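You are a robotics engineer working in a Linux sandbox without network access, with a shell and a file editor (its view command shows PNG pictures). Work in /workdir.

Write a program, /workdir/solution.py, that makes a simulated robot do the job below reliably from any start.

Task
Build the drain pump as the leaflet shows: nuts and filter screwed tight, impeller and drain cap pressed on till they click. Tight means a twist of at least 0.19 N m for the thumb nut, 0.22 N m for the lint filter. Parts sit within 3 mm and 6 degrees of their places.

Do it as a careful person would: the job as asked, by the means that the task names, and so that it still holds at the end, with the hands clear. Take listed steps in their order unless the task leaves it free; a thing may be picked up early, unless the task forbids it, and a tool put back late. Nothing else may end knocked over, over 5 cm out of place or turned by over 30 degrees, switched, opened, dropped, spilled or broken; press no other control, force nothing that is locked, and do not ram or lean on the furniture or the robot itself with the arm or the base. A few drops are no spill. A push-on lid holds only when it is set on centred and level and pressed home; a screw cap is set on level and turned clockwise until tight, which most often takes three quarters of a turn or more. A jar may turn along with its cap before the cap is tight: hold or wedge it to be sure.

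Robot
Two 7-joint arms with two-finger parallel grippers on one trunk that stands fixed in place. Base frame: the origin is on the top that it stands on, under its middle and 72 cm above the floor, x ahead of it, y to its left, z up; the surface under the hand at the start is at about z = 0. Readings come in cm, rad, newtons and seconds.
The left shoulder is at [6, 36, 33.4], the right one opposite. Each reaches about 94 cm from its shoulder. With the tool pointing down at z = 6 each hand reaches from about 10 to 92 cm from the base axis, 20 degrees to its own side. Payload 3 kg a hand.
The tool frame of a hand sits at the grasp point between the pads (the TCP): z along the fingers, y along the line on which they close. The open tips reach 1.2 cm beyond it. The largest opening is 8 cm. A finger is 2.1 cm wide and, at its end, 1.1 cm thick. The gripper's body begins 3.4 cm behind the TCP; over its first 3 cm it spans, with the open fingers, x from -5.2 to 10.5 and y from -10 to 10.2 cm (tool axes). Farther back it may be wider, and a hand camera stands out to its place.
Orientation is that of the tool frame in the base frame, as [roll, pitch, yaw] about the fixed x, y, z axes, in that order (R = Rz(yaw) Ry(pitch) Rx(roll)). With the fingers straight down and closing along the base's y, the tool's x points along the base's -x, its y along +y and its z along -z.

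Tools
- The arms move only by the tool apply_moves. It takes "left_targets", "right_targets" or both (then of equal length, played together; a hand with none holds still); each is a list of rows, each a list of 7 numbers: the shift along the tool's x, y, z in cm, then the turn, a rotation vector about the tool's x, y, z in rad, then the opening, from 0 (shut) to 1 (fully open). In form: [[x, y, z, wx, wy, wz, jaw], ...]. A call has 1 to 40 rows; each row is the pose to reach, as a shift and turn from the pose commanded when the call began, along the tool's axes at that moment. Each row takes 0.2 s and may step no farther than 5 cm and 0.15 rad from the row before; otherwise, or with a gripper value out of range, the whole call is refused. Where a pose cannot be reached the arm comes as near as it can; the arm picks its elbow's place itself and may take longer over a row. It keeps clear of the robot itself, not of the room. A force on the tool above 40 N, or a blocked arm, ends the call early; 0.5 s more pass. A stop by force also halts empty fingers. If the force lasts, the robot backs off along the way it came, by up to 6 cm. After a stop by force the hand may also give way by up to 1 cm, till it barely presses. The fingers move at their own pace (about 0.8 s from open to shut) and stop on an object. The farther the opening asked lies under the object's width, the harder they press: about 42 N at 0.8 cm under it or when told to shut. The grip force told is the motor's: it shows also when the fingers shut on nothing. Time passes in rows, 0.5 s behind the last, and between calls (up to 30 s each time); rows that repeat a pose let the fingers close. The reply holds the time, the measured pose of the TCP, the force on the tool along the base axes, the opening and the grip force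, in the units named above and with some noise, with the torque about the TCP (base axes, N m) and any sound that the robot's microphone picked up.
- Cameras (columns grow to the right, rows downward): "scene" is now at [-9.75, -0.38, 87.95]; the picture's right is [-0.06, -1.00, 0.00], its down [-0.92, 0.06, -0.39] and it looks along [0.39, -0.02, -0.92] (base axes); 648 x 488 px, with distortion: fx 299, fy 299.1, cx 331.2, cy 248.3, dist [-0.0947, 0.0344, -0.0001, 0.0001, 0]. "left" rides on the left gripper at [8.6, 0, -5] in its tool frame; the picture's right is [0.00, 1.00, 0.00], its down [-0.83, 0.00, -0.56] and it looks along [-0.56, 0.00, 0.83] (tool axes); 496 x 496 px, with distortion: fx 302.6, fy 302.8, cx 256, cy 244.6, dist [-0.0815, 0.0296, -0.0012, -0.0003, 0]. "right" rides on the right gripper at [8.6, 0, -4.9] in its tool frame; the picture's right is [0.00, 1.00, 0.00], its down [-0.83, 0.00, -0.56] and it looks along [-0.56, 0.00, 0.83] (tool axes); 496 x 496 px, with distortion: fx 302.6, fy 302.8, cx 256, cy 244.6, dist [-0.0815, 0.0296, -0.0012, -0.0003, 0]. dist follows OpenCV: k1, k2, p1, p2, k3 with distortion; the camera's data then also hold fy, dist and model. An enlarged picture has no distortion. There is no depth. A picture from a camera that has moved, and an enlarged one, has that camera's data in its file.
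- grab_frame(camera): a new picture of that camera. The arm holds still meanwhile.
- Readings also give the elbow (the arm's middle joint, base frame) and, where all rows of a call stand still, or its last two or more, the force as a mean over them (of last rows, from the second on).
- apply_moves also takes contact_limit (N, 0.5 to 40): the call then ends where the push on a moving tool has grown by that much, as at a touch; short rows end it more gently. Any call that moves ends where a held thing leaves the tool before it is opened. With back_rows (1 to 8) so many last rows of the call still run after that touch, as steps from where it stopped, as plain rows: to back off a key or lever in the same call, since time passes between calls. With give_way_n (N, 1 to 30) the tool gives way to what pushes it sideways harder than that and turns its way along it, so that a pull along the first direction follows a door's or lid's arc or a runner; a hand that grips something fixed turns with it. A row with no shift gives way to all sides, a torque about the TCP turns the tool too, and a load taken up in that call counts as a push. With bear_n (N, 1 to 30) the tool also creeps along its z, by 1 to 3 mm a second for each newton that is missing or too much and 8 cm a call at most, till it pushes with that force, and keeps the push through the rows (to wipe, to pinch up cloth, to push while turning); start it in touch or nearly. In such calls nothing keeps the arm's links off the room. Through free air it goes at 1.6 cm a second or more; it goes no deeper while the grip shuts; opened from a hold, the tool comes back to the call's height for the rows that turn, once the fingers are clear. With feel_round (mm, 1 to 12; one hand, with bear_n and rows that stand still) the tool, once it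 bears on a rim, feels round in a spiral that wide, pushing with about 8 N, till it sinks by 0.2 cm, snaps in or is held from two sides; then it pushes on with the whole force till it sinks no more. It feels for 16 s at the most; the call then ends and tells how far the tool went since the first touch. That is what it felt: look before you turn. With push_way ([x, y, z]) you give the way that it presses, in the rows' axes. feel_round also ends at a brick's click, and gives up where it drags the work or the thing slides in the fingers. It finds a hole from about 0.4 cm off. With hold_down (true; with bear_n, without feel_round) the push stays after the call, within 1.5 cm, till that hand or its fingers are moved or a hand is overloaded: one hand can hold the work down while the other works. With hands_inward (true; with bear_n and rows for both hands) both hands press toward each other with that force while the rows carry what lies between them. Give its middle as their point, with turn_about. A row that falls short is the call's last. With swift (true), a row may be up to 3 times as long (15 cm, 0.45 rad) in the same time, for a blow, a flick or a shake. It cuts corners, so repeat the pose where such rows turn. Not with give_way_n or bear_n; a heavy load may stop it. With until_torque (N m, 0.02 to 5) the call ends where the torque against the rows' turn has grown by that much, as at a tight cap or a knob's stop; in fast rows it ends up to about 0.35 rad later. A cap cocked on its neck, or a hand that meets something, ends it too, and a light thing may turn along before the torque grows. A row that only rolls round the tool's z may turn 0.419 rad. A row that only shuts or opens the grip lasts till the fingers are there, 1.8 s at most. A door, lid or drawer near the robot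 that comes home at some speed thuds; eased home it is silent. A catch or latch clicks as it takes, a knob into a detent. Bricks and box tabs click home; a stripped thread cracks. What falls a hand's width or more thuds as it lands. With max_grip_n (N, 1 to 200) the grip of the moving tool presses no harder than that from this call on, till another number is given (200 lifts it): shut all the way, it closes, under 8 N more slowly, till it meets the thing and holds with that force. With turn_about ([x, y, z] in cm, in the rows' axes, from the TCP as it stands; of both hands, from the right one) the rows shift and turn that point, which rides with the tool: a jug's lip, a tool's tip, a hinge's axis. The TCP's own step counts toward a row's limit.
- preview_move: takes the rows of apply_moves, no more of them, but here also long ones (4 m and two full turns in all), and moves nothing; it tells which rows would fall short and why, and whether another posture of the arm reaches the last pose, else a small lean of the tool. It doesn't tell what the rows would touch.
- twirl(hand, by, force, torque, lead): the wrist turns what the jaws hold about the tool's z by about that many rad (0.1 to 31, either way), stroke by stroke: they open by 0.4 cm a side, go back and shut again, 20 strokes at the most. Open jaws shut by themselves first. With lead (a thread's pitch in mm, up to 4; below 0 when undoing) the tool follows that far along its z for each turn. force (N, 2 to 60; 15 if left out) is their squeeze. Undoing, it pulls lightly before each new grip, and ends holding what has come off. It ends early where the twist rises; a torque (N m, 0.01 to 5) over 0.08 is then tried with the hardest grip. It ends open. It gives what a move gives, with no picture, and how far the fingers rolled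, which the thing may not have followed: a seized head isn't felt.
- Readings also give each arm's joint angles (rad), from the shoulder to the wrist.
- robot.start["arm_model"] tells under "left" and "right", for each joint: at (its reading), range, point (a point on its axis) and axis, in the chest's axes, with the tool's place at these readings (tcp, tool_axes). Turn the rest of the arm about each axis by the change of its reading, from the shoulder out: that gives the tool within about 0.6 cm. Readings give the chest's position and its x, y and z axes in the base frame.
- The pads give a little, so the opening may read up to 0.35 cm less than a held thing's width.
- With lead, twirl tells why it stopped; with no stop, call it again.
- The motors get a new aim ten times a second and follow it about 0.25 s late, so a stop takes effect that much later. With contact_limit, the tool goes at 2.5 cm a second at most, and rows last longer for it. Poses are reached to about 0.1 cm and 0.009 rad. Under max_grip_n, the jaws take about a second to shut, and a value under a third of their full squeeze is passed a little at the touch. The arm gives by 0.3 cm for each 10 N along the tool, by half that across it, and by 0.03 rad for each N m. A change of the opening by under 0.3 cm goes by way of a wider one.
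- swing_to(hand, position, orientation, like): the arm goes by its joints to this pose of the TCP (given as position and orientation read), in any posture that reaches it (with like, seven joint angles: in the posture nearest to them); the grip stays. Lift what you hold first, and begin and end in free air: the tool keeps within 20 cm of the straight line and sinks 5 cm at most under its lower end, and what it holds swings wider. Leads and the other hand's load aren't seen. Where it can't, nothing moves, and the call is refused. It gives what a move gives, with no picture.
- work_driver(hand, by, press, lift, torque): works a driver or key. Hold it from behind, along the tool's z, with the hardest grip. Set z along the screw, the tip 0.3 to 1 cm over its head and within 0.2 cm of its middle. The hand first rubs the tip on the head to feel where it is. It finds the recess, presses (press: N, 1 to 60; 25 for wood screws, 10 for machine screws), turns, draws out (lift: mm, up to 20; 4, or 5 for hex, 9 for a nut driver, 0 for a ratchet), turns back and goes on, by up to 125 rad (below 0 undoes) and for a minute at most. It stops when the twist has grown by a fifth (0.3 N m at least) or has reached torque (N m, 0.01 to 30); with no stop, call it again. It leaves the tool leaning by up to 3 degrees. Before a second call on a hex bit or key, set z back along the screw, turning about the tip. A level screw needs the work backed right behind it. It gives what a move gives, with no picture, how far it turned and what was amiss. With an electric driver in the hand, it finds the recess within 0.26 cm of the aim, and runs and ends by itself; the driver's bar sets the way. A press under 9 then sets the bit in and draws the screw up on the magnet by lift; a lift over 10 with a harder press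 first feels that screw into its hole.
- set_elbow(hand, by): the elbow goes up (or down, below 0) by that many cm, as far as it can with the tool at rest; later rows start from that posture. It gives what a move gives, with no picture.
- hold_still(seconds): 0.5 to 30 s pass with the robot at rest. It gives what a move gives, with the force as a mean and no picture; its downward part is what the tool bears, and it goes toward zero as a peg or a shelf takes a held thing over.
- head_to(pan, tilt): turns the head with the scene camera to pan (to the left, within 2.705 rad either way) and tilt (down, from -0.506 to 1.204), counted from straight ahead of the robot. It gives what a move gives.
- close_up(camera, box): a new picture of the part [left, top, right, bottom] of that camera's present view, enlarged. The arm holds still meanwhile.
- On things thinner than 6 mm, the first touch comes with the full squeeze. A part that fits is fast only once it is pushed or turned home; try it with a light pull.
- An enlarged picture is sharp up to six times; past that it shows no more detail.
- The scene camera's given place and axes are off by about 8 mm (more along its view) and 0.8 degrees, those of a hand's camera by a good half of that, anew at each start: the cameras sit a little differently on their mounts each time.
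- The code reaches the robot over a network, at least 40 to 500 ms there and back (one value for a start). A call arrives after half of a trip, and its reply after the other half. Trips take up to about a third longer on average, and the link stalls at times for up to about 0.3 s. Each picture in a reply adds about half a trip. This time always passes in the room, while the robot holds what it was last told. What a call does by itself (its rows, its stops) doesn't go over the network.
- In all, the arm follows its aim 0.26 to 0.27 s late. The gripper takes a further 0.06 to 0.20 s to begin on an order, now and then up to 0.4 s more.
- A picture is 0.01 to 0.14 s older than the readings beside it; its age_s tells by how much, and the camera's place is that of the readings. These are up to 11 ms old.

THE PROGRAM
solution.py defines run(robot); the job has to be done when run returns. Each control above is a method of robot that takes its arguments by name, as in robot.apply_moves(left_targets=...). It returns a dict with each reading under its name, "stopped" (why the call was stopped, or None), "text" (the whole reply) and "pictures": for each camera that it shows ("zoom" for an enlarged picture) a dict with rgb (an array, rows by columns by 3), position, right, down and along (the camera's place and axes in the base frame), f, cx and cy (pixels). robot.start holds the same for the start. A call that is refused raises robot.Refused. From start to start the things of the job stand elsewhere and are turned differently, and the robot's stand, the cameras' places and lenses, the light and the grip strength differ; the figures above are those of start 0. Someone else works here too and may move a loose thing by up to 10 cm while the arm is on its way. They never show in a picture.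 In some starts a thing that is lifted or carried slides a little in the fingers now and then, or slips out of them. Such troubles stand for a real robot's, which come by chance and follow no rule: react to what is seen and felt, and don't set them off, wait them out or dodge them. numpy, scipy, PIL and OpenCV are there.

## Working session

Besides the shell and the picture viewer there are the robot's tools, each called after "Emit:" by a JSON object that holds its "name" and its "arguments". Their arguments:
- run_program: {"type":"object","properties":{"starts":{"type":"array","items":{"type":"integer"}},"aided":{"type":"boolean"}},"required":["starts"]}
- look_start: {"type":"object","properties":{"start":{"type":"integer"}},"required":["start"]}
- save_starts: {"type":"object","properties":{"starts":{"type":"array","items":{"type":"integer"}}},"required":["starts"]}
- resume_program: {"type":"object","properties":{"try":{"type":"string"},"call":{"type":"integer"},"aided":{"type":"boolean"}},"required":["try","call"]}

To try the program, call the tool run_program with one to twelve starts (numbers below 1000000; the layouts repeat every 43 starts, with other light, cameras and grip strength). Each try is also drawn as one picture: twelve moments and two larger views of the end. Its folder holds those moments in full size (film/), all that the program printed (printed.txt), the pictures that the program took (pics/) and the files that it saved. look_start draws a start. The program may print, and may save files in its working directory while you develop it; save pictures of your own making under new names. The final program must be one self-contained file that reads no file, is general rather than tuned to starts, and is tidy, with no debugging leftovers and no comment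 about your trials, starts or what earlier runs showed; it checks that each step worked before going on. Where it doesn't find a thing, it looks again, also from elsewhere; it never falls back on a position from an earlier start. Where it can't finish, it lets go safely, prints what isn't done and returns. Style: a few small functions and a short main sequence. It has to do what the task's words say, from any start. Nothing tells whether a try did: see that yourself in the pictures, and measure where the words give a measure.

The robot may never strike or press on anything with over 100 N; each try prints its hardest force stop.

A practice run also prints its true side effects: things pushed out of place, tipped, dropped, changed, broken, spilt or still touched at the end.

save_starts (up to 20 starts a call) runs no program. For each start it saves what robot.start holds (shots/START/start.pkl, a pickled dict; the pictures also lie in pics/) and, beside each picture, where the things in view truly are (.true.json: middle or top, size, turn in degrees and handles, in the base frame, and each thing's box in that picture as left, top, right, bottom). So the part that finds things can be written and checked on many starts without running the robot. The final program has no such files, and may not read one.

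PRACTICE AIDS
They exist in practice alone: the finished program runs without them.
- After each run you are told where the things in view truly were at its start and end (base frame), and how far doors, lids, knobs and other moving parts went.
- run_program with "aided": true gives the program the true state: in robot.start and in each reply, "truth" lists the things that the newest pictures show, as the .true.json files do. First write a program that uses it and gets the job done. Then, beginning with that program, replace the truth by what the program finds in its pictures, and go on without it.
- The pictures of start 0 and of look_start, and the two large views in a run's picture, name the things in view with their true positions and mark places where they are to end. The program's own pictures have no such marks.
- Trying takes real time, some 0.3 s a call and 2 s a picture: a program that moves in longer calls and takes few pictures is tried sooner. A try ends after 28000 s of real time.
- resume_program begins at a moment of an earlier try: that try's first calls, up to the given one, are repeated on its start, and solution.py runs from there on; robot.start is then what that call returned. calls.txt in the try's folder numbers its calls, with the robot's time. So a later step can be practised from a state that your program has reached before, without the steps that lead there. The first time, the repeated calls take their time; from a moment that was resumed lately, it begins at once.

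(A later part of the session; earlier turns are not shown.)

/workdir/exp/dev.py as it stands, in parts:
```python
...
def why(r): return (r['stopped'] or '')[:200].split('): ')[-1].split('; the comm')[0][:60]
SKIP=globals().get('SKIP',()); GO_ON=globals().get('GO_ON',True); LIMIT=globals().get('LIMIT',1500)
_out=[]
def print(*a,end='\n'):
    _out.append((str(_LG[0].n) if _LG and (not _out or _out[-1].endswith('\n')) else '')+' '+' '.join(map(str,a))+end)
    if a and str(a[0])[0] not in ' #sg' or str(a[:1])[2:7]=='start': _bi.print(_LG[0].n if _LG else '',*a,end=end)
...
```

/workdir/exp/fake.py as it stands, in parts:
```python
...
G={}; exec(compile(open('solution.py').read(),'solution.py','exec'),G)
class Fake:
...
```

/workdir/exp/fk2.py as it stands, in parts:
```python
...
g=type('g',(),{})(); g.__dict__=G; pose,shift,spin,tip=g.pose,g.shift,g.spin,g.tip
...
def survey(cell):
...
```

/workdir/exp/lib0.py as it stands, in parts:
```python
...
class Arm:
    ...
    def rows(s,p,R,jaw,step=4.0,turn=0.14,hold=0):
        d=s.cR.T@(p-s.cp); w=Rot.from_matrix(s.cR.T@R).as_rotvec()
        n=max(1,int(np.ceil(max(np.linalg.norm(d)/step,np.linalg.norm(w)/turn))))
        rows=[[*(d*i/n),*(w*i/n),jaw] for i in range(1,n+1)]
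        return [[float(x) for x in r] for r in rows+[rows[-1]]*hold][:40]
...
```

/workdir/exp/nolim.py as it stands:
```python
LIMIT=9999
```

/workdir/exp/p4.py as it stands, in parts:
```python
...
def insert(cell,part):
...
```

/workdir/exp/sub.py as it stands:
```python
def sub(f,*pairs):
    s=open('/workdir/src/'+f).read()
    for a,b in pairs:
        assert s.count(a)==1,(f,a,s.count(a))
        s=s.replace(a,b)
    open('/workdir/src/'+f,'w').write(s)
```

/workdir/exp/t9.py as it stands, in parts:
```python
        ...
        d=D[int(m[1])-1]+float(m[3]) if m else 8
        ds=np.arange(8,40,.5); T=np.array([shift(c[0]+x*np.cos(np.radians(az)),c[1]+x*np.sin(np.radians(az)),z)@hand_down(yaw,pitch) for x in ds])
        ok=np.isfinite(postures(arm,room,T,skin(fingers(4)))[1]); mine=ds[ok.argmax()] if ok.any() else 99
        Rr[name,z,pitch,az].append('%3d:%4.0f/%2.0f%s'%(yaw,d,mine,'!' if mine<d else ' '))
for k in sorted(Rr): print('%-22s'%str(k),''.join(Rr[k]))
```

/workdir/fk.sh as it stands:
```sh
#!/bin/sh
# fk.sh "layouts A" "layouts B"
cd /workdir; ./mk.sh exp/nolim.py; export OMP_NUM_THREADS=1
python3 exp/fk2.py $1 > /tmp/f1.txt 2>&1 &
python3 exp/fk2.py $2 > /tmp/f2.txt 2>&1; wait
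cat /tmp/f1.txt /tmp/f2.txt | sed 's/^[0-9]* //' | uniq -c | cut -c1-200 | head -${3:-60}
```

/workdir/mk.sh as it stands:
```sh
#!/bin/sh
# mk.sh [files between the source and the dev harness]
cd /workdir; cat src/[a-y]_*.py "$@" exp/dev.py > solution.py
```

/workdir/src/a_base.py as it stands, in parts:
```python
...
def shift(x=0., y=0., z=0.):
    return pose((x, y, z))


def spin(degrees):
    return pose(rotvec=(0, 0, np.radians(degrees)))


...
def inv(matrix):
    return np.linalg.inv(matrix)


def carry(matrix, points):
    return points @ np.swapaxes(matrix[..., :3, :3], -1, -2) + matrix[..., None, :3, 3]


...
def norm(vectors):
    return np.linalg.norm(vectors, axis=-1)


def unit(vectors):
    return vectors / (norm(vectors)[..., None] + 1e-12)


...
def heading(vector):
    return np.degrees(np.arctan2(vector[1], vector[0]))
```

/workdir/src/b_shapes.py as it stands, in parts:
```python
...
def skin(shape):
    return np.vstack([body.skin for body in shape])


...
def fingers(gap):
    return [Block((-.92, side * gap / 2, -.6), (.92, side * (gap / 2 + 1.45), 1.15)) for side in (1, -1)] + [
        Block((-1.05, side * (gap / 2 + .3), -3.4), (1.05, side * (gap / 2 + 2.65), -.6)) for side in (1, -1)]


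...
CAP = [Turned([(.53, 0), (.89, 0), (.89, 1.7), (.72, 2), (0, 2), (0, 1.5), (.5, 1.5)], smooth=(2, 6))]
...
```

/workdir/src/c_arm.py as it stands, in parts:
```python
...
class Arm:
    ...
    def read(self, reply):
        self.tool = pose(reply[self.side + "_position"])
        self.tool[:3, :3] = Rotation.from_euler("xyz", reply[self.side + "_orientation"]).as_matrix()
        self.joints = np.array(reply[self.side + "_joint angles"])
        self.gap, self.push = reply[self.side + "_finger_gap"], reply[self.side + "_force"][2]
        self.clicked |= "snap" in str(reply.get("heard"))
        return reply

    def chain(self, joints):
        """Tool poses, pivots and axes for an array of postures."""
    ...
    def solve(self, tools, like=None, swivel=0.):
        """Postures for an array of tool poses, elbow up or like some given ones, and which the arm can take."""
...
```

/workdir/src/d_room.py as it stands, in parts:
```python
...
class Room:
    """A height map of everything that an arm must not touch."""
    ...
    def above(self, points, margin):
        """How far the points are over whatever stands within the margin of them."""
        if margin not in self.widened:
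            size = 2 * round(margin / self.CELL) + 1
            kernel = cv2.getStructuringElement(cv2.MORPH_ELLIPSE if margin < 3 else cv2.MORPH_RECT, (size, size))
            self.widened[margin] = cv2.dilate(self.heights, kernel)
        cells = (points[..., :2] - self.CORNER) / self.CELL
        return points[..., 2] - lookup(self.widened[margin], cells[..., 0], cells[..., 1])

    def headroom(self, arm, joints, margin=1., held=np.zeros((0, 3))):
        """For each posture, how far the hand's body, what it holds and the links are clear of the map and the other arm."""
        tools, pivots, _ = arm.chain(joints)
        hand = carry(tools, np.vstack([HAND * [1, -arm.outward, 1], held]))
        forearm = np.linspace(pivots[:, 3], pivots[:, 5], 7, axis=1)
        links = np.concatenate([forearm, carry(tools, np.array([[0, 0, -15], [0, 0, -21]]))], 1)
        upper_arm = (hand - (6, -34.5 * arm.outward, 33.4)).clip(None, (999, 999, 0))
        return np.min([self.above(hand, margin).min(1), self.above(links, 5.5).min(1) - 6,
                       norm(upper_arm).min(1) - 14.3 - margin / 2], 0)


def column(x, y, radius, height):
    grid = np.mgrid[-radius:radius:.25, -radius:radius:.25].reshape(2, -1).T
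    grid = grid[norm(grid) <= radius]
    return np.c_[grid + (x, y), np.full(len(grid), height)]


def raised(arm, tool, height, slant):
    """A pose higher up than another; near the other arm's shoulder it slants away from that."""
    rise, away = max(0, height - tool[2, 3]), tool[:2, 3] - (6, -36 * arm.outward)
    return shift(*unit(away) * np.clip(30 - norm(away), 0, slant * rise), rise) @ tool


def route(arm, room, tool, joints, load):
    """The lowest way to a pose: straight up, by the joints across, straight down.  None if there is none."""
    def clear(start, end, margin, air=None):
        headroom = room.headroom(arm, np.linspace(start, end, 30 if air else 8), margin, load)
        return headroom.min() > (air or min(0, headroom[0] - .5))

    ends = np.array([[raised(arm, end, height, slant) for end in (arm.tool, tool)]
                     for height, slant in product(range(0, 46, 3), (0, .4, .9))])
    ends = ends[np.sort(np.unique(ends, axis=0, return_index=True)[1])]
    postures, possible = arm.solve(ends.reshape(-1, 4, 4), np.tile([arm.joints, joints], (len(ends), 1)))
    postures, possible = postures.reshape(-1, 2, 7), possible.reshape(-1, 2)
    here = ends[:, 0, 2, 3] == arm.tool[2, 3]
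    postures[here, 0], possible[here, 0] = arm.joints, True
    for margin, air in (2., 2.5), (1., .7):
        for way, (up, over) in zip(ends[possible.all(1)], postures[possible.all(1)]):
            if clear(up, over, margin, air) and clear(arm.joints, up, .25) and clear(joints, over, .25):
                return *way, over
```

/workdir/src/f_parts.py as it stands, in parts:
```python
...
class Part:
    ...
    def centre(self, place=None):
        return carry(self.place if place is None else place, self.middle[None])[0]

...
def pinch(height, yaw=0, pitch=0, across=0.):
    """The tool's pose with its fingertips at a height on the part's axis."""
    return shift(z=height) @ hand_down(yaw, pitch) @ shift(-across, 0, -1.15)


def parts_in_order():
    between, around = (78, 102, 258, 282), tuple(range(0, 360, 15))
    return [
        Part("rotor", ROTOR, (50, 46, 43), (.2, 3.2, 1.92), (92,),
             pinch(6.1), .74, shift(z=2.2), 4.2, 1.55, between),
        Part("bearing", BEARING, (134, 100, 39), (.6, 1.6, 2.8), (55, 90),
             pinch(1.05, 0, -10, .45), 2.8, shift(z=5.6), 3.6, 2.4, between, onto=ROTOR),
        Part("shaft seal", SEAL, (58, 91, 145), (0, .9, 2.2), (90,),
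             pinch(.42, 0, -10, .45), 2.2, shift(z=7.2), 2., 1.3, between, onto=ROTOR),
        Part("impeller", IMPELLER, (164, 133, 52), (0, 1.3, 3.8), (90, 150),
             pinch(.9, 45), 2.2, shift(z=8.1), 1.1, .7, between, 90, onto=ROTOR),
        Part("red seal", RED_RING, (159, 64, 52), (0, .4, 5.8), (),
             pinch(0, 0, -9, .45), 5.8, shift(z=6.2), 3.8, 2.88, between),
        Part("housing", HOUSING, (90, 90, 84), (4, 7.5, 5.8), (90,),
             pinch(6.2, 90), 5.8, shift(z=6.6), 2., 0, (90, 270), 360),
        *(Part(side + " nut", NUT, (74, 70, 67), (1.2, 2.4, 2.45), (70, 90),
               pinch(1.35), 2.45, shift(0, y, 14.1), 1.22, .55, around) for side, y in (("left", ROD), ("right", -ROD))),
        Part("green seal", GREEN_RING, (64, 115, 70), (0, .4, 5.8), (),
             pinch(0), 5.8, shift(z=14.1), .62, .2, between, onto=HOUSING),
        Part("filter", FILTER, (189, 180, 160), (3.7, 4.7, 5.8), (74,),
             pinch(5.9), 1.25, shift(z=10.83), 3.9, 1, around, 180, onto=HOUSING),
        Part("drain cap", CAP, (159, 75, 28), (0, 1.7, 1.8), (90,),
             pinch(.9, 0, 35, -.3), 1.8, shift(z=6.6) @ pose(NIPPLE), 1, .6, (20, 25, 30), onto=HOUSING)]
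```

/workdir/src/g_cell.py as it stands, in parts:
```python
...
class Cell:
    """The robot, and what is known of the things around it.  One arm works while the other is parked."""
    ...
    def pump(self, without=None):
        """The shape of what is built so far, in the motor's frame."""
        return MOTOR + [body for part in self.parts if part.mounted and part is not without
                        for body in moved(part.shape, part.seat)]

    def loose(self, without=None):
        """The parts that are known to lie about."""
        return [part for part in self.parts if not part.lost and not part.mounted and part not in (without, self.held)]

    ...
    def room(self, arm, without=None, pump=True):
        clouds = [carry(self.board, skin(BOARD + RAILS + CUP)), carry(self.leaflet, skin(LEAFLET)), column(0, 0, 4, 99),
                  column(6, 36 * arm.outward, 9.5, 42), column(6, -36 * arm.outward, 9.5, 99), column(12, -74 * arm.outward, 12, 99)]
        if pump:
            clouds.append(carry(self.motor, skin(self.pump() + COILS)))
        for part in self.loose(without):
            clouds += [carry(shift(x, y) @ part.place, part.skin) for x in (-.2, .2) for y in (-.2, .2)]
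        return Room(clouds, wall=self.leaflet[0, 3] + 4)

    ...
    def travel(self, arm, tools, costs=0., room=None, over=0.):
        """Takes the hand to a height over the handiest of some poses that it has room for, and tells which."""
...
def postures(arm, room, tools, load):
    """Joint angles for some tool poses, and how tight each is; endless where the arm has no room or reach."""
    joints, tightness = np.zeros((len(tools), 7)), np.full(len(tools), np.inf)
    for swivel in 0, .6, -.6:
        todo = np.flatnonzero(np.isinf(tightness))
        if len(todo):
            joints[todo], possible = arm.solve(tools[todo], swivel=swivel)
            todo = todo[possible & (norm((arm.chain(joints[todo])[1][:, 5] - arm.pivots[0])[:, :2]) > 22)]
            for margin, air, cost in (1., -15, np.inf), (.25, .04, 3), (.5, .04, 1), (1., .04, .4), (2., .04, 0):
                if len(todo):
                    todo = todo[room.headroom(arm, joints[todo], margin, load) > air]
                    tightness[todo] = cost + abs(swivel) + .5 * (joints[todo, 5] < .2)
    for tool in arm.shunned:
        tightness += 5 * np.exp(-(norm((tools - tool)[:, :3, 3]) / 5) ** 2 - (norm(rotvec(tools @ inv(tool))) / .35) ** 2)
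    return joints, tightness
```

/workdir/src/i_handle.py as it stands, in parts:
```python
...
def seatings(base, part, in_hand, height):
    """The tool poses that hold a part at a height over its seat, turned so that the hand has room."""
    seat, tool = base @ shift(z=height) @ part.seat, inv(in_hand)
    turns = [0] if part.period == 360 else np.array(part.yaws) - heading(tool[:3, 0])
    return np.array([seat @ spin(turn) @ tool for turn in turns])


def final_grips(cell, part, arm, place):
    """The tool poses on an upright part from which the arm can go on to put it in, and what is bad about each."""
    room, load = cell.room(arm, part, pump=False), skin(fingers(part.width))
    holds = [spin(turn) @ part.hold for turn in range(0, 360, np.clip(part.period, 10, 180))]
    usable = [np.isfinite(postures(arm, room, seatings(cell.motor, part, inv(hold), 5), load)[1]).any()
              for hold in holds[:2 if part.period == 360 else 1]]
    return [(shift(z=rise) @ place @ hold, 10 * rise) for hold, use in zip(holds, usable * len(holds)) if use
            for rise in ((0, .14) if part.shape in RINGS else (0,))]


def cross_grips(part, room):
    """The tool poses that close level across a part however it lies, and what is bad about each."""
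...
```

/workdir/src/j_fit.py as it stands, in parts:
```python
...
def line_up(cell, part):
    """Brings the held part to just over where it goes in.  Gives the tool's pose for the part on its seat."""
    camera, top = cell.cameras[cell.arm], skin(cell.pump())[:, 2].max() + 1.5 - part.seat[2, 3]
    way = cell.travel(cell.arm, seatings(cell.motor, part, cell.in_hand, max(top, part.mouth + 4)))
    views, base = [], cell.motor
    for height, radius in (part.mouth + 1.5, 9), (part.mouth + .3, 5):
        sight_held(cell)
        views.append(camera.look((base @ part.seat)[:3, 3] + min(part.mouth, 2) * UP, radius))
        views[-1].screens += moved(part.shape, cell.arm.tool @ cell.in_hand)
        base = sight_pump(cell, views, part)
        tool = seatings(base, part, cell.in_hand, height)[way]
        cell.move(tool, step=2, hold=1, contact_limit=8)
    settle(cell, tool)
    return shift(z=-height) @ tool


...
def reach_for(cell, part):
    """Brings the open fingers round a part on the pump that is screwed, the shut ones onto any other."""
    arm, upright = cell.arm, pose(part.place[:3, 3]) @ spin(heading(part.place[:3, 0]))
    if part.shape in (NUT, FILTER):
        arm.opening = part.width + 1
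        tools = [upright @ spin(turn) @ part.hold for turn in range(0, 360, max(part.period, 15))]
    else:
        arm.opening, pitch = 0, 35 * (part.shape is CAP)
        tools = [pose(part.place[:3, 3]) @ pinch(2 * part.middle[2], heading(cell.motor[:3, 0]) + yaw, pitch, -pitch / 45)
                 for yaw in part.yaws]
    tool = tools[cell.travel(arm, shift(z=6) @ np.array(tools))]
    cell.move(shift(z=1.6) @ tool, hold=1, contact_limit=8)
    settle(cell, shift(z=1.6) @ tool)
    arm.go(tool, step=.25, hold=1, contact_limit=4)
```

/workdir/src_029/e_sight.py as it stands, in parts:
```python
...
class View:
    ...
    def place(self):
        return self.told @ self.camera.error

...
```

```bash
cd /workdir && python3 - <<'EOF'
import sys; sys.path.insert(0,'exp')
from sub import sub
sub('d_room.py',
('''    """A pose higher up than another; near the other arm's shoulder it slants away from that."""
    rise, away = max(0, height - tool[2, 3]), tool[:2, 3] - (6, -36 * arm.outward)
    return shift(*unit(away) * np.clip(30 - norm(away), 0, slant * rise), rise) @ tool
''','''    """A pose higher up than another; near a shoulder it slants away from that."""
    rise, wrist = max(0, height - tool[2, 3]), tool[:2, 3] - 12 * tool[:2, 2]
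    away = wrist - (6, 36 * np.sign(wrist[1]))
    return shift(*unit(away) * np.clip(36 - norm(away), 0, slant * rise), rise) @ tool
'''),
('def raised(arm, tool','def raised(tool'),('raised(arm, end,','raised(end,'))
sub('g_cell.py',
('''    def loose(self''','''    def hover(self, part):
        """How far over its seat a part is clear of the pump."""
        return max(skin(self.pump())[:, 2].max() + 1.5 - part.seat[2, 3], part.mouth + 4)

    def loose(self'''),
('''cost + abs(swivel) + .5 * (joints[todo, 5] < .2)''','''cost + abs(swivel) + .5 * (joints[todo, 5] < .2) + 8 * (joints[todo, 3] - 2.7).clip(0)'''))
sub('i_handle.py',('inv(hold), 5)','inv(hold), cell.hover(part))'))
sub('j_fit.py',('''    camera, top = cell.cameras[cell.arm], skin(cell.pump())[:, 2].max() + 1.5 - part.seat[2, 3]
    way = cell.travel(cell.arm, seatings(cell.motor, part, cell.in_hand, max(top, part.mouth + 4)))
    views, base = [], cell.motor
''','''    way = cell.travel(cell.arm, seatings(cell.motor, part, cell.in_hand, cell.hover(part)))
    camera, views, base = cell.cameras[cell.arm], [], cell.motor
'''))
EOF
cat > exp/dbg_grip.py <<'EOF'
import sys
src=open('/workdir/exp/fk2.py').read().split("for n in args:")[0]
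exec(src)
np.set_printoptions(precision=1,suppress=True,linewidth=170)
n,k=args[0],int(args[1]); f=Fake(n); lg=G['_Log'](f); cell=g.Cell(lg); survey(cell)
for p in cell.parts[:k]: p.mounted=True
part=cell.parts[k]; print(part.name,part.centre(),part.tilt,g.heading(part.place[:3,2]))
load=g.skin(g.fingers(part.girth[2]+1.2))
for arm in cell.arms:
    room=cell.room(arm,part); ch=list(g.cross_grips(part,room)); T=np.array([t for t,_ in ch]); rows=[]
    for sw in 0,.6,-.6:
        q,ok=arm.solve(T,swivel=sw); tools,piv,_=arm.chain(q)
        hand=g.carry(tools,np.vstack([g.HAND*[1,-arm.outward,1],load]))
        base=np.linalg.norm(np.abs(hand[...,:2])-(6,36),axis=2).min(1)
        r2=g.Room([g.carry(cell.board,g.skin(g.BOARD+g.RAILS+g.CUP)),g.carry(cell.motor,g.skin(cell.pump()+g.COILS))]+[g.carry(p.place,p.skin) for p in cell.loose(part)],89)
        hr=r2.headroom(arm,q,.25,load); wr=g.norm((piv[:,5]-arm.pivots[0])[:,:2])
        for i in range(len(T)):
            if hr[i]>-.5 and base[i]>7.5: rows.append((base[i],'%s sw%.1f yaw %4.0f pitch %3.0f ok %d wrist %.0f base %.1f room %.2f all %.1f q %s'%(arm.side,sw,g.heading(T[i][:3,0]),np.degrees(np.arcsin(T[i][2,0])),ok[i],wr[i],base[i],hr[i],room.headroom(arm,q[i:i+1],.25,load)[0],q[i])))
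    for _,r in sorted(set(rows))[::-1][:12]: print(r)
EOF
./mk.sh exp/nolim.py; python3 exp/dbg_grip.py 10 6;  python3 exp/dbg_grip.py 12 1
```

```text
left nut [ 19.1 -28.8   1.2] 0.00011459665254114654 0.0
left sw0.6 yaw   15 pitch  -9 ok 1 wrist 57 base 10.4 room 0.05 all 0.0 q [ 1.   0.9  0.4  1.7 -0.3  0.6 -1.4]
left sw0.0 yaw   15 pitch  -9 ok 1 wrist 57 base 10.4 room 0.05 all 0.0 q [ 1.3  0.8  0.1  1.7  0.2  0.6 -1.7]
left sw-0.6 yaw   15 pitch  -9 ok 1 wrist 58 base 10.4 room 0.05 all -60.4 q [ 1.6  0.8 -0.3  1.7  0.6  0.7 -1.9]
left sw0.6 yaw   30 pitch   0 ok 1 wrist 58 base 9.7 room 0.07 all -92.3 q [ 1.1  0.8  0.3  1.7 -0.4  0.7 -1. ]
left sw0.0 yaw   30 pitch   0 ok 1 wrist 57 base 9.7 room 0.07 all -92.3 q [ 1.4  0.8 -0.   1.7 -0.   0.6 -1.2]
left sw-0.6 yaw   30 pitch   0 ok 1 wrist 58 base 9.7 room 0.07 all -92.3 q [ 1.7  0.8 -0.3  1.7  0.4  0.7 -1.5]
left sw0.6 yaw   -0 pitch  -9 ok 1 wrist 58 base 9.3 room 0.05 all -90.2 q [ 1.   0.9  0.4  1.7 -0.3  0.7 -1.7]
left sw0.0 yaw   -0 pitch  -9 ok 1 wrist 58 base 9.3 room 0.05 all -90.2 q [ 1.3  0.8  0.1  1.7  0.1  0.7 -1.9]
left sw-0.6 yaw   -0 pitch  -9 ok 1 wrist 59 base 9.3 room 0.05 all -90.2 q [ 1.6  0.8 -0.3  1.7  0.6  0.8 -2.2]
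left sw0.6 yaw   15 pitch   0 ok 1 wrist 58 base 9.3 room 0.08 all -92.3 q [ 1.1  0.8  0.3  1.7 -0.4  0.7 -1.2]
left sw0.0 yaw   15 pitch   0 ok 1 wrist 57 base 9.3 room 0.08 all -92.3 q [ 1.4  0.8 -0.   1.7 -0.   0.6 -1.5]
left sw-0.6 yaw   15 pitch   0 ok 1 wrist 58 base 9.3 room 0.08 all -92.3 q [ 1.7  0.8 -0.3  1.7  0.4  0.7 -1.8]
right sw0.0 yaw   15 pitch  -9 ok 0 wrist 10 base 10.3 room 0.05 all -23.9 q [ 0.4  0.2  0.   3.3 -0.1 -0.2 -2.9]
right sw0.6 yaw   15 pitch  -9 ok 0 wrist 10 base 10.3 room 0.05 all -23.9 q [ 0.1  0.2  0.5  3.3  0.3 -0.2 -3.1]
right sw-0.6 yaw   15 pitch  -9 ok 0 wrist 10 base 10.3 room 0.05 all -24.0 q [ 0.7  0.2 -0.4  3.3 -0.5 -0.2 -2.7]
right sw-0.6 yaw   30 pitch   0 ok 0 wrist 6 base 9.7 room 0.07 all -35.3 q [ 0.  -1.8 -0.4  3.9 -0.4  1.1 -3.4]
right sw0.6 yaw   30 pitch   0 ok 0 wrist 6 base 9.7 room 0.07 all -35.3 q [ 1.  -1.8  0.4  3.9  0.4  1.1 -3. ]
right sw0.0 yaw   30 pitch   0 ok 0 wrist 6 base 9.7 room 0.07 all -35.3 q [ 0.5 -1.9 -0.   3.9  0.   1.2 -3.2]
right sw-0.6 yaw   60 pitch  -9 ok 0 wrist 9 base 9.1 room 0.05 all -33.2 q [ 1.1  0.2 -0.5  3.3 -0.1 -0.2  2.8]
right sw0.0 yaw   60 pitch  -9 ok 0 wrist 9 base 9.1 room 0.05 all -33.2 q [ 0.8  0.2 -0.1  3.3  0.2 -0.2  2.6]
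right sw0.6 yaw   60 pitch  -9 ok 0 wrist 10 base 9.1 room 0.05 all -33.2 q [ 0.5  0.2  0.4  3.3  0.6 -0.2  2.4]
right sw-0.6 yaw   15 pitch   0 ok 0 wrist 6 base 8.9 room 0.08 all -35.3 q [ 0.  -1.8 -0.4  3.9 -0.4  1.1 -3.1]
right sw0.6 yaw   15 pitch   0 ok 0 wrist 6 base 8.9 room 0.08 all -35.3 q [ 1.  -1.8  0.4  3.9  0.4  1.1 -2.7]
right sw0.0 yaw   15 pitch   0 ok 0 wrist 6 base 8.9 room 0.08 all -35.3 q [ 0.5 -1.9  0.   3.9 -0.   1.2 -2.9]
bearing [18.4 32.4  1.4] 89.99999999999999 177.0
left sw-0.6 yaw   -3 pitch -28 ok 0 wrist 16 base 9.9 room -0.20 all -24.3 q [ 0.8  0.2 -0.3  3.1  0.7  0.4  2.8]
left sw0.0 yaw   -3 pitch -28 ok 0 wrist 15 base 9.9 room -0.20 all -24.1 q [ 0.1  0.2  0.2  3.2  0.2  0.3 -3.2]
left sw0.6 yaw   -3 pitch -28 ok 0 wrist 15 base 9.9 room -0.20 all -24.2 q [-0.3  0.2  0.4  3.2 -0.2  0.3 -2.9]
left sw-0.6 yaw  177 pitch  48 ok 1 wrist 23 base 9.4 room -0.32 all -30.5 q [ 0.8  0.4 -0.4  2.9  0.5  0.8 -0.2]
left sw0.6 yaw  177 pitch  48 ok 1 wrist 22 base 9.4 room -0.32 all -30.5 q [-0.5  0.4  0.5  2.9 -0.2  0.8  0.3]
left sw0.0 yaw  177 pitch  48 ok 1 wrist 22 base 9.4 room -0.32 all -30.5 q [0.1 0.3 0.  2.9 0.1 0.7 0. ]
left sw0.0 yaw   -3 pitch -18 ok 0 wrist 11 base 8.9 room 0.11 all -34.8 q [-0.   0.2  0.2  3.3 -0.   0.  -3. ]
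left sw0.6 yaw   -3 pitch -18 ok 0 wrist 11 base 8.9 room 0.11 all -34.8 q [-0.1  0.2  0.3  3.2  0.2  0.  -3.1]
left sw-0.6 yaw   -3 pitch -18 ok 0 wrist 15 base 8.7 room 0.15 all -34.9 q [ 1.3  0.3 -0.5  3.1  1.4  0.3  2.4]
left sw0.6 yaw   -3 pitch  -9 ok 0 wrist 7 base 8.0 room 0.12 all -36.7 q [ 0.7 -2.   0.3  3.9  0.4  1.4 -2.8]
left sw0.0 yaw   -3 pitch  -9 ok 0 wrist 7 base 8.0 room 0.12 all -36.7 q [ 0.2  0.3  0.   3.3 -0.1 -0.3 -2.9]
left sw-0.6 yaw   -3 pitch  -9 ok 0 wrist 8 base 8.0 room 0.12 all -36.7 q [ 0.5  0.3 -0.4  3.3 -0.4 -0.3 -2.7]
right sw0.6 yaw   -3 pitch -28 ok 1 wrist 63 base 9.9 room -0.20 all -0.2 q [ 0.9  1.1  0.6  1.4 -0.   0.9 -1.9]
right sw-0.6 yaw   -3 pitch -28 ok 1 wrist 64 base 9.9 room -0.20 all -0.2 q [ 1.5  1.  -0.2  1.4  0.8  1.  -2.3]
right sw0.0 yaw   -3 pitch -28 ok 1 wrist 63 base 9.9 room -0.20 all -0.2 q [ 1.1  1.   0.2  1.4  0.4  0.9 -2.1]
right sw-0.6 yaw  177 pitch  48 ok 1 wrist 66 base 9.4 room -0.32 all -87.5 q [ 1.3  1.1 -0.2  1.2  1.   1.3  0.8]
right sw0.0 yaw  177 pitch  48 ok 1 wrist 65 base 9.4 room -0.32 all -87.5 q [1.  1.1 0.3 1.2 0.6 1.2 0.9]
right sw0.6 yaw   -3 pitch -18 ok 1 wrist 62 base 8.9 room 0.11 all -91.8 q [ 0.9  1.   0.5  1.5 -0.2  0.8 -1.7]
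right sw0.0 yaw   -3 pitch -18 ok 1 wrist 62 base 8.9 room 0.11 all -91.8 q [ 1.2  0.9  0.2  1.5  0.3  0.8 -2. ]
right sw-0.6 yaw   -3 pitch -18 ok 1 wrist 63 base 8.9 room 0.11 all -91.8 q [ 1.5  1.  -0.3  1.4  0.7  0.9 -2.2]
right sw0.6 yaw   -3 pitch  -9 ok 1 wrist 61 base 8.0 room 0.12 all -93.7 q [ 1.   1.   0.4  1.5 -0.3  0.7 -1.6]
right sw0.0 yaw   -3 pitch  -9 ok 1 wrist 61 base 8.0 room 0.12 all -93.7 q [ 1.3  0.9  0.1  1.5  0.1  0.7 -1.8]
right sw-0.6 yaw   -3 pitch  -9 ok 1 wrist 62 base 8.0 room 0.12 all -93.7 q [ 1.6  0.9 -0.3  1.5  0.6  0.8 -2.1]
right sw0.6 yaw  177 pitch  39 ok 1 wrist 64 base 7.8 room 0.08 all -88.2 q [0.8 1.2 0.6 1.3 0.1 1.  1.2]
```

```bash
cd /workdir && sed -i 's/if hr\[i\]>-.5 and base\[i\]>7.5:/if sw==0 and hr[i]>-3 and base[i]>10 and ok[i]:/; s/\[:12\]/[:22]/' exp/dbg_grip.py && python3 exp/dbg_grip.py 10 6 | cut -c1-90; python3 - <<'EOF'
import json
for n in (10,12):
    d=json.load(open(f'/workdir/shots/{n}/pics/000_scene.true.json')); T=d if isinstance(d,list) else d['things']
    for t in T: print(n,t['name'],t['centre'],t.get('tilt'),t.get('yaw'))
EOF
```

```text
left nut [ 19.1 -28.8   1.2] 0.00011459665254114654 0.0
left sw0.0 yaw   15 pitch  -9 ok 1 wrist 57 base 10.4 room 0.05 all 0.0 q [ 1.3  0.8  0.1 
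left sw0.0 yaw   60 pitch -18 ok 1 wrist 53 base 10.1 room -1.22 all -1.2 q [ 1.1  0.8  0.
10 magnet rotor [43.2, 16.5, 3.5] 0 -95.0
10 brass bearing [44.2, -2.9, 1.8] 0 -81.0
10 shaft seal [34.9, -3.6, 1.5] 0 -171.0
10 red housing seal [33.5, 3.5, 2.0] 0 -90.0
10 pump housing [38.0, -36.8, 5.1] 0 86.0
10 green filter seal [40.9, 7.0, 2.0] 0 -90.0
10 thumb nut [19.1, -28.8, 1.2] 0 130.0
10 impeller [17.8, -2.6, 1.0] 0 -180.0
10 drain cap [40.3, -50.4, 1.0] 0 51.0
10 pump leaflet [59.3, -24.5, 13.3] 0 -88.0
10 pump motor [31.7, -18.0, 8.7] 0 -90.0
10 blue work board [32.5, -18.0, 1.0] 0 -90.0
12 magnet rotor [18.2, 8.9, 3.5] 0 -33.0
12 brass bearing [18.4, 32.4, 1.4] 90 87.0
12 shaft seal [54.5, 35.3, 0.5] 0 -102.0
12 red housing seal [33.5, 33.5, 2.0] 0 -90.0
12 pump housing [37.8, -5.5, 5.1] 0 139.0
12 green filter seal [40.9, 37.0, 2.0] 0 -90.0
12 thumb nut [25.5, -6.5, 2.2] 0 46.0
12 thumb nut [18.8, 14.8, 1.2] 0 -5.0
12 impeller [27.9, 41.1, 2.0] 0 63.0
12 lint filter [39.7, -17.7, 4.6] 0 78.0
12 drain cap [15.8, -11.1, 1.0] 0 3.0
12 pump leaflet [60.4, 6.3, 13.3] 0 -93.0
12 pump motor [31.7, 12.0, 8.7] 0 -90.0
12 blue work board [32.5, 12.0, 1.0] 0 -90.0
```

```bash
cd /workdir && python3 - <<'EOF'
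import sys; sys.path.insert(0,'exp')
from sub import sub
sub('d_room.py',('margin < 3 else','margin < 6 else'),('self.above(links, 5.5)','self.above(links, 5)'))
sub('g_cell.py',('column(6, 36 * arm.outward, 9.5, 42), column(6, -36 * arm.outward, 9.5, 99)','column(6, 36 * arm.outward, 10, 42), column(6, -36 * arm.outward, 10, 99)'))
EOF
./mk.sh exp/nolim.py; sed -i "s/'%3d:%4.0f\/%2.0f%s'/'%3d:%4.1f\/%4.1f%s '/; s/np.arange(8,40,.5)/np.arange(8,40,.25)/" exp/t9.py; OMP_NUM_THREADS=1 python3 exp/t9.py | grep -E "other', 2,|own', 2," | cut -c1-180; python3 exp/dbg_grip.py 10 6 | cut -c1-90
```

```text
('other', 2, -25, -50)   0:17.5/18.5   30:20.5/21.5   60:22.1/22.8  150:22.1/38.5  180:22.5/29.8  210:21.9/27.8  240:19.9/21.0  270:15.9/16.5  300:13.5/14.2  330:13.8/14.5  
('other', 2, -25, 5)     0:42.8/13.8!  30:46.4/99.0   60:47.9/99.0  150:39.2/99.0  180:29.0/24.0! 210:24.9/22.5! 240:22.2/23.5  270:21.4/22.2  300:19.7/20.5  330:37.3/15.8! 
('other', 2, 0, -75)     0:20.9/21.8   30:21.0/22.0   60:19.4/19.8  150:19.2/29.0  180:21.3/22.0  210:21.3/22.0  240:19.2/20.2  270:16.5/17.5  300:16.7/17.0  330:19.2/19.8  
('other', 2, 0, -50)     0:19.6/20.2   30:21.1/21.8   60:21.1/22.0  150:20.6/21.5  180:19.8/20.8  210:21.5/22.2  240:20.9/22.0  270:19.2/19.8  300:16.4/17.0  330:16.9/17.5  
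('other', 2, 0, -25)     0:17.2/18.0   30:19.8/20.8   60:21.0/21.8  150:21.2/22.0  180:20.3/21.0  210:20.1/20.8  240:21.2/22.2  270:20.9/21.8  300:18.6/19.5  330:16.8/16.5! 
('other', 2, 0, 5)       0:37.2/16.2!  30:37.3/18.0!  60:37.5/20.8! 150:37.3/19.2! 180:37.3/22.0! 210:37.5/20.8! 240:37.2/21.0! 270:37.4/22.2! 300:37.3/21.5! 330:37.4/19.2! 
('other', 2, 40, -50)    0:23.6/24.8   30:21.4/22.0   60:19.7/20.2  150:14.9/16.0  180:16.2/17.0  210:20.3/21.2  240:22.7/23.5  270:23.5/24.2  300:26.6/28.2  330:25.7/27.0  
('other', 2, 40, 5)      0:32.0/28.2!  30:24.4/26.2   60:23.0/24.2  150:37.8/15.2! 180:45.7/15.5! 210:50.9/99.0  240:52.4/99.0  270:52.4/99.0  300:52.5/99.0  330:40.9/99.0  
('own', 2, -25, -30)     0:18.6/20.8   30:18.9/21.0   90:21.9/23.5  120:22.9/23.0  150:24.0/99.0  180:20.8/23.0  210:21.8/23.5  240:20.5/22.2  270:18.2/21.0  300:15.4/20.8  330:17.
('own', 2, -25, 40)      0:15.9/20.8   30:16.5/21.0   90:17.6/21.0  120:20.7/22.2  150:22.2/22.8  180:30.5/27.0! 210:24.9/99.0  240:22.9/99.0  270:22.5/23.5  300:21.8/22.8  330:20.
('own', 2, 0, -30)       0:17.6/37.8   30:20.1/37.8   90:21.2/30.8  120:21.2/30.8  150:21.2/30.8  180:18.5/30.8  210:21.2/30.8  240:21.2/30.8  270:21.2/30.8  300:17.4/30.8  330:15.
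('own', 2, 0, 10)        0:16.2/30.8   30:16.9/30.8   90:21.1/30.8  120:20.7/30.8  150:18.4/30.8  180:21.1/30.8  210:21.1/30.8  240:21.1/30.8  270:21.1/30.8  300:21.1/30.8  330:18.
('own', 2, 0, 40)        0:19.0/30.8   30:24.9/30.8   90:19.6/99.0  120:21.1/30.8  150:21.0/30.8  180:18.6/30.8  210:21.4/30.8  240:20.6/30.8  270:19.6/30.8  300:21.3/30.8  330:21.
('own', 2, 0, 70)        0:21.2/30.8   30:19.2/30.8   90:17.1/30.8  120:19.6/99.0  150:21.2/30.8  180:20.9/30.8  210:18.9/30.8  240:21.3/30.8  270:20.8/30.8  300:19.5/30.8  330:21.
('own', 2, 40, -30)      0:57.7/28.5!  30:55.1/24.2!  90:16.9/19.0  120:14.1/15.5  150:14.0/15.8  180:14.0/15.5  210:18.0/18.8  240:20.3/21.2  270:22.8/24.0  300:23.6/30.0  330:51.
('own', 2, 40, 40)       0:23.6/25.2   30:52.4/99.0   90:23.8/24.8  120:21.4/22.0  150:19.4/20.2  180:14.3/15.8  210:14.9/16.0  240:14.7/16.0  270:16.0/17.0  300:20.8/21.2  330:22.
left nut [ 19.1 -28.8   1.2] 0.00011459665254114654 0.0
left sw0.0 yaw   15 pitch -18 ok 1 wrist 58 base 11.4 room 0.13 all 0.1 q [ 1.2  0.8  0.2 
left sw0.0 yaw   60 pitch -28 ok 1 wrist 51 base 11.2 room -2.15 all -2.2 q [ 0.9  0.8  0.
left sw0.0 yaw   15 pitch  -9 ok 1 wrist 57 base 10.4 room 0.05 all 0.0 q [ 1.3  0.8  0.1 
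left sw0.0 yaw   60 pitch -18 ok 1 wrist 53 base 10.1 room 0.13 all -89.6 q [ 1.1  0.8  0.
```

```bash
cd /workdir && sed -i 's/column(6, 36 \* arm.outward, 10, 42), column(6, -36 \* arm.outward, 10, 99)/column(6, 36 * arm.outward, 9.7, 42), column(6, -36 * arm.outward, 9.7, 99)/' src/g_cell.py && ./fk.sh "0 4 10 19" "18 9 14 3"
```

```text
      1 layout 0
      3 Trying again: the right arm finds no way there
      1 !! row unreachable right [13.82 -8.1  15.06] [[ 1.52 -0.41 -0.19  3.05 -0.81  0.57 -1.09]]
      1 calls 463 clock 554.5474873339458 real 129 cpu 107
      1  relays ['[48.   28.    0.45] 0 -0.10', '[46.   28.    0.95] 0 -0.10', '[ 32.  -14.    2.2] 0 -0.10', '[ 34.   -16.     2.32] 43 -0.10']
      1 layout 4
      1 Trying again: the right arm finds no way there
      1 calls 418 clock 500.73419685581615 real 41 cpu 144
      1  relays ['[30.  12.   1.8] 0 -0.10', '[24.   16.    1.95] 0 -0.10']
      1 layout 10
      1 FAILED search right nut
      1 FAILED search filter
      8 Trying again: there is no free spot for the drain cap
      1 FAILED the drain cap cannot be fitted
      1 calls 336 clock 385.32639541701934 real 122 cpu 239
      1  relays ['[24.    0.    1.95] 0 -0.10', '[ 36.   -36.     5.06] 0 -0.10', '[ 40.  -36.    2.2] 0 -0.10']
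      1 layout 19
      1 calls 476 clock 581.2942931201268 real 65 cpu 282
      1  relays ['[42.  18.   1.8] 0 -0.10', '[24.   -6.    2.54] 104 -0.10', '[24.  -6.   2.2] 0 -0.10', '[ 36.  -10.    4.6] 0 -0.10', '[24.   -6.    2.15] 113 -0.10', '[24.   -6.    2.18] 14 -0.10'
      1 layout 18
      1 calls 414 clock 501.3635046336586 real 52 cpu 45
      1  relays ['[40.   40.    0.95] 0 -0.10', '[ 36. -16.   2.] 0 -0.10']
      1 layout 9
      1 calls 413 clock 495.23167380831165 real 71 cpu 97
      1  relays ['[50.   26.    0.95] 0 -0.10', '[26.  10.   2.4] 24 -0.10', '[ 38.  -26.    4.6] 0 -0.10']
      1 layout 14
      1 calls 394 clock 449.08973503462556 real 84 cpu 150
      1  relays ['[50.   36.    0.51] 4 -0.10', '[ 34.  -16.    4.6] 0 -0.10']
      1 layout 3
      1 Trying again: the left arm finds no way there
      1 calls 380 clock 437.9577166350737 real 57 cpu 189
      1  relays ['[ 34.  -16.    4.6] 0 -0.10']
```

```bash
cd /workdir && cat > exp/capscan.py <<'EOF'
import sys
src=open('/workdir/exp/fk2.py').read().split("for n in args:")[0]
exec(src)
from scipy.spatial import cKDTree
np.set_printoptions(precision=1,suppress=True,linewidth=200)
f=Fake('10'); lg=G['_Log'](f); cell=g.Cell(lg); survey(cell)
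for p in cell.parts[:10]: p.mounted=True
cap=cell.parts[10]; load=g.skin(g.fingers(2.9))
pts=np.vstack([g.skin(cell.pump()+g.COILS)]+[g.carry(cell.parts[9].seat@spin(a),cell.parts[9].skin) for a in range(0,180,15)]); tree=cKDTree(pts[pts[:,2]>11.3])
yaws=list(range(-30,121,10))+list(range(180,271,15))
print('               ',' '.join('%4d'%y for y in yaws))
for pitch in 25,35,42,48,-28:
  for h,ac in (.9,-.3),(.9,0),(1.2,-.4),(.9,.4):
    if (pitch<0)!=(ac>0): continue
    hold=g.pinch(h,0,pitch,ac)
    row=[]
    for y in yaws:
        T=cap.seat@spin(y)@hold
        row.append(min(tree.query(g.carry(T,np.vstack([g.HAND*[1,s,1],load])))[0].min() for s in (1,-1)))
    print('%3d %4.1f %4.1f  '%(pitch,h,ac),' '.join('%4.1f'%r for r in row))
print()
for mx in 25.5,30.5:
  for my in -23,-18,-13,-8,2,12,17,22:
    cell.motor=cell.board=shift(mx,my,1); cell.leaflet=shift(mx+28,my,0); out=[]
    for pitch in 35,45,-28:
      for arm in cell.arms:
        ys=np.arange(-10,101,10)+(180 if pitch<0 else 0)
        T=np.array([cell.motor@shift(z=cell.hover(cap))@cap.seat@spin(y)@g.pinch(.9,0,pitch,-.3) for y in ys]); room=cell.room(arm,cap,pump=False)
        c=g.postures(arm,room,T,load)[1]; T[:,2,3]-=cell.hover(cap); c=np.maximum(c,g.postures(arm,room,T,load)[1])
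        out.append(''.join('.' if np.isinf(x) else str(min(9,int(x))) for x in c))
    print(mx,'%3d'%my,out)
EOF
OMP_NUM_THREADS=1 python3 exp/capscan.py
```

```text
                 -30  -20  -10    0   10   20   30   40   50   60   70   80   90  100  110  120  180  195  210  225  240  255  270
 25  0.9 -0.3    0.0  0.0  0.0  0.1  0.1  0.3  0.1  0.1  0.1  0.0  0.0  0.0  0.0  0.0  0.0  0.0  0.0  0.0  0.0  0.0  0.0  0.0  0.0
 25  0.9  0.0    0.0  0.0  0.0  0.1  0.2  0.5  0.2  0.1  0.1  0.0  0.0  0.0  0.0  0.0  0.0  0.0  0.0  0.0  0.0  0.0  0.0  0.0  0.0
 25  1.2 -0.4    0.0  0.0  0.0  0.1  0.1  0.2  0.3  0.0  0.0  0.0  0.0  0.0  0.0  0.0  0.0  0.0  0.0  0.0  0.0  0.0  0.0  0.0  0.0
 35  0.9 -0.3    0.0  0.0  0.0  0.1  0.1  0.3  0.6  0.3  0.1  0.1  0.0  0.0  0.0  0.0  0.0  0.0  0.0  0.0  0.0  0.0  0.0  0.0  0.0
 35  0.9  0.0    0.0  0.0  0.0  0.1  0.2  0.6  0.9  0.5  0.1  0.1  0.0  0.0  0.0  0.0  0.0  0.0  0.0  0.0  0.0  0.0  0.0  0.0  0.0
 35  1.2 -0.4    0.0  0.0  0.0  0.1  0.1  0.3  0.6  0.2  0.0  0.0  0.0  0.0  0.0  0.0  0.0  0.0  0.0  0.0  0.0  0.0  0.0  0.0  0.0
 42  0.9 -0.3    0.0  0.0  0.0  0.1  0.1  0.5  0.7  0.5  0.1  0.1  0.0  0.0  0.0  0.0  0.0  0.0  0.0  0.0  0.0  0.0  0.0  0.0  0.0
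 42  0.9  0.0    0.0  0.0  0.1  0.1  0.3  0.7  1.0  0.7  0.4  0.1  0.0  0.0  0.0  0.0  0.0  0.0  0.0  0.0  0.0  0.0  0.0  0.0  0.0
 42  1.2 -0.4    0.0  0.0  0.1  0.1  0.1  0.4  0.7  0.4  0.1  0.1  0.1  0.0  0.0  0.0  0.0  0.0  0.0  0.0  0.0  0.0  0.0  0.0  0.0
 48  0.9 -0.3    0.0  0.0  0.0  0.1  0.1  0.5  0.8  0.6  0.3  0.1  0.1  0.0  0.0  0.0  0.0  0.0  0.0  0.0  0.0  0.0  0.0  0.0  0.0
 48  0.9  0.0    0.0  0.1  0.1  0.1  0.3  0.7  1.0  0.8  0.4  0.2  0.1  0.0  0.0  0.0  0.0  0.0  0.0  0.0  0.0  0.0  0.0  0.0  0.0
 48  1.2 -0.4    0.0  0.0  0.0  0.1  0.1  0.5  0.8  0.6  0.1  0.1  0.0  0.0  0.0  0.0  0.0  0.0  0.0  0.0  0.0  0.0  0.0  0.0  0.0
-28  0.9  0.4    0.0  0.0  0.0  0.0  0.0  0.0  0.0  0.0  0.0  0.0  0.0  0.0  0.0  0.0  0.0  0.0  0.1  0.1  0.1  0.1  0.0  0.0  0.0

25.5 -23 ['............', '............', '............', '............', '............', '............']
25.5 -18 ['............', '............', '............', '............', '............', '............']
25.5 -13 ['............', '............', '............', '............', '............', '............']
25.5  -8 ['000000000000', '............', '000000..0000', '............', '0........000', '............']
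25.5   2 ['000000000000', '001122....22', '...000000000', '...12......2', '..........00', '..23.......2']
25.5  12 ['..2110000000', '00000001.100', '..2..0000000', '000..00...00', '..........00', '.....1101000']
25.5  17 ['.....1110000', '...00000.000', '....21000000', '...00000..00', '.........100', '...100000000']
25.5  22 ['........1111', '........0100', '......211000', '.......1...0', '.........221', '........0000']
30.5 -23 ['............', '............', '............', '............', '............', '............']
30.5 -18 ['............', '............', '............', '............', '............', '............']
30.5 -13 ['000000000000', '............', '0000...00100', '............', '000......000', '............']
30.5  -8 ['000000000000', '............', '000000000000', '............', '00.......000', '............']
30.5   2 ['000000000000', '000111...111', '000000000000', '000111...111', '..........00', '..222.3.2211']
30.5  12 ['..1100000000', '000000000000', '..1100000000', '0000000..100', '..........00', '.00110000000']
30.5  17 ['....21100000', '000000001000', '....11000000', '0000000...00', '...........0', '000000000000']
30.5  22 ['.......11100', '1...10000.00', '......110000', '....100...00', '...........1', '....30000000']
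```

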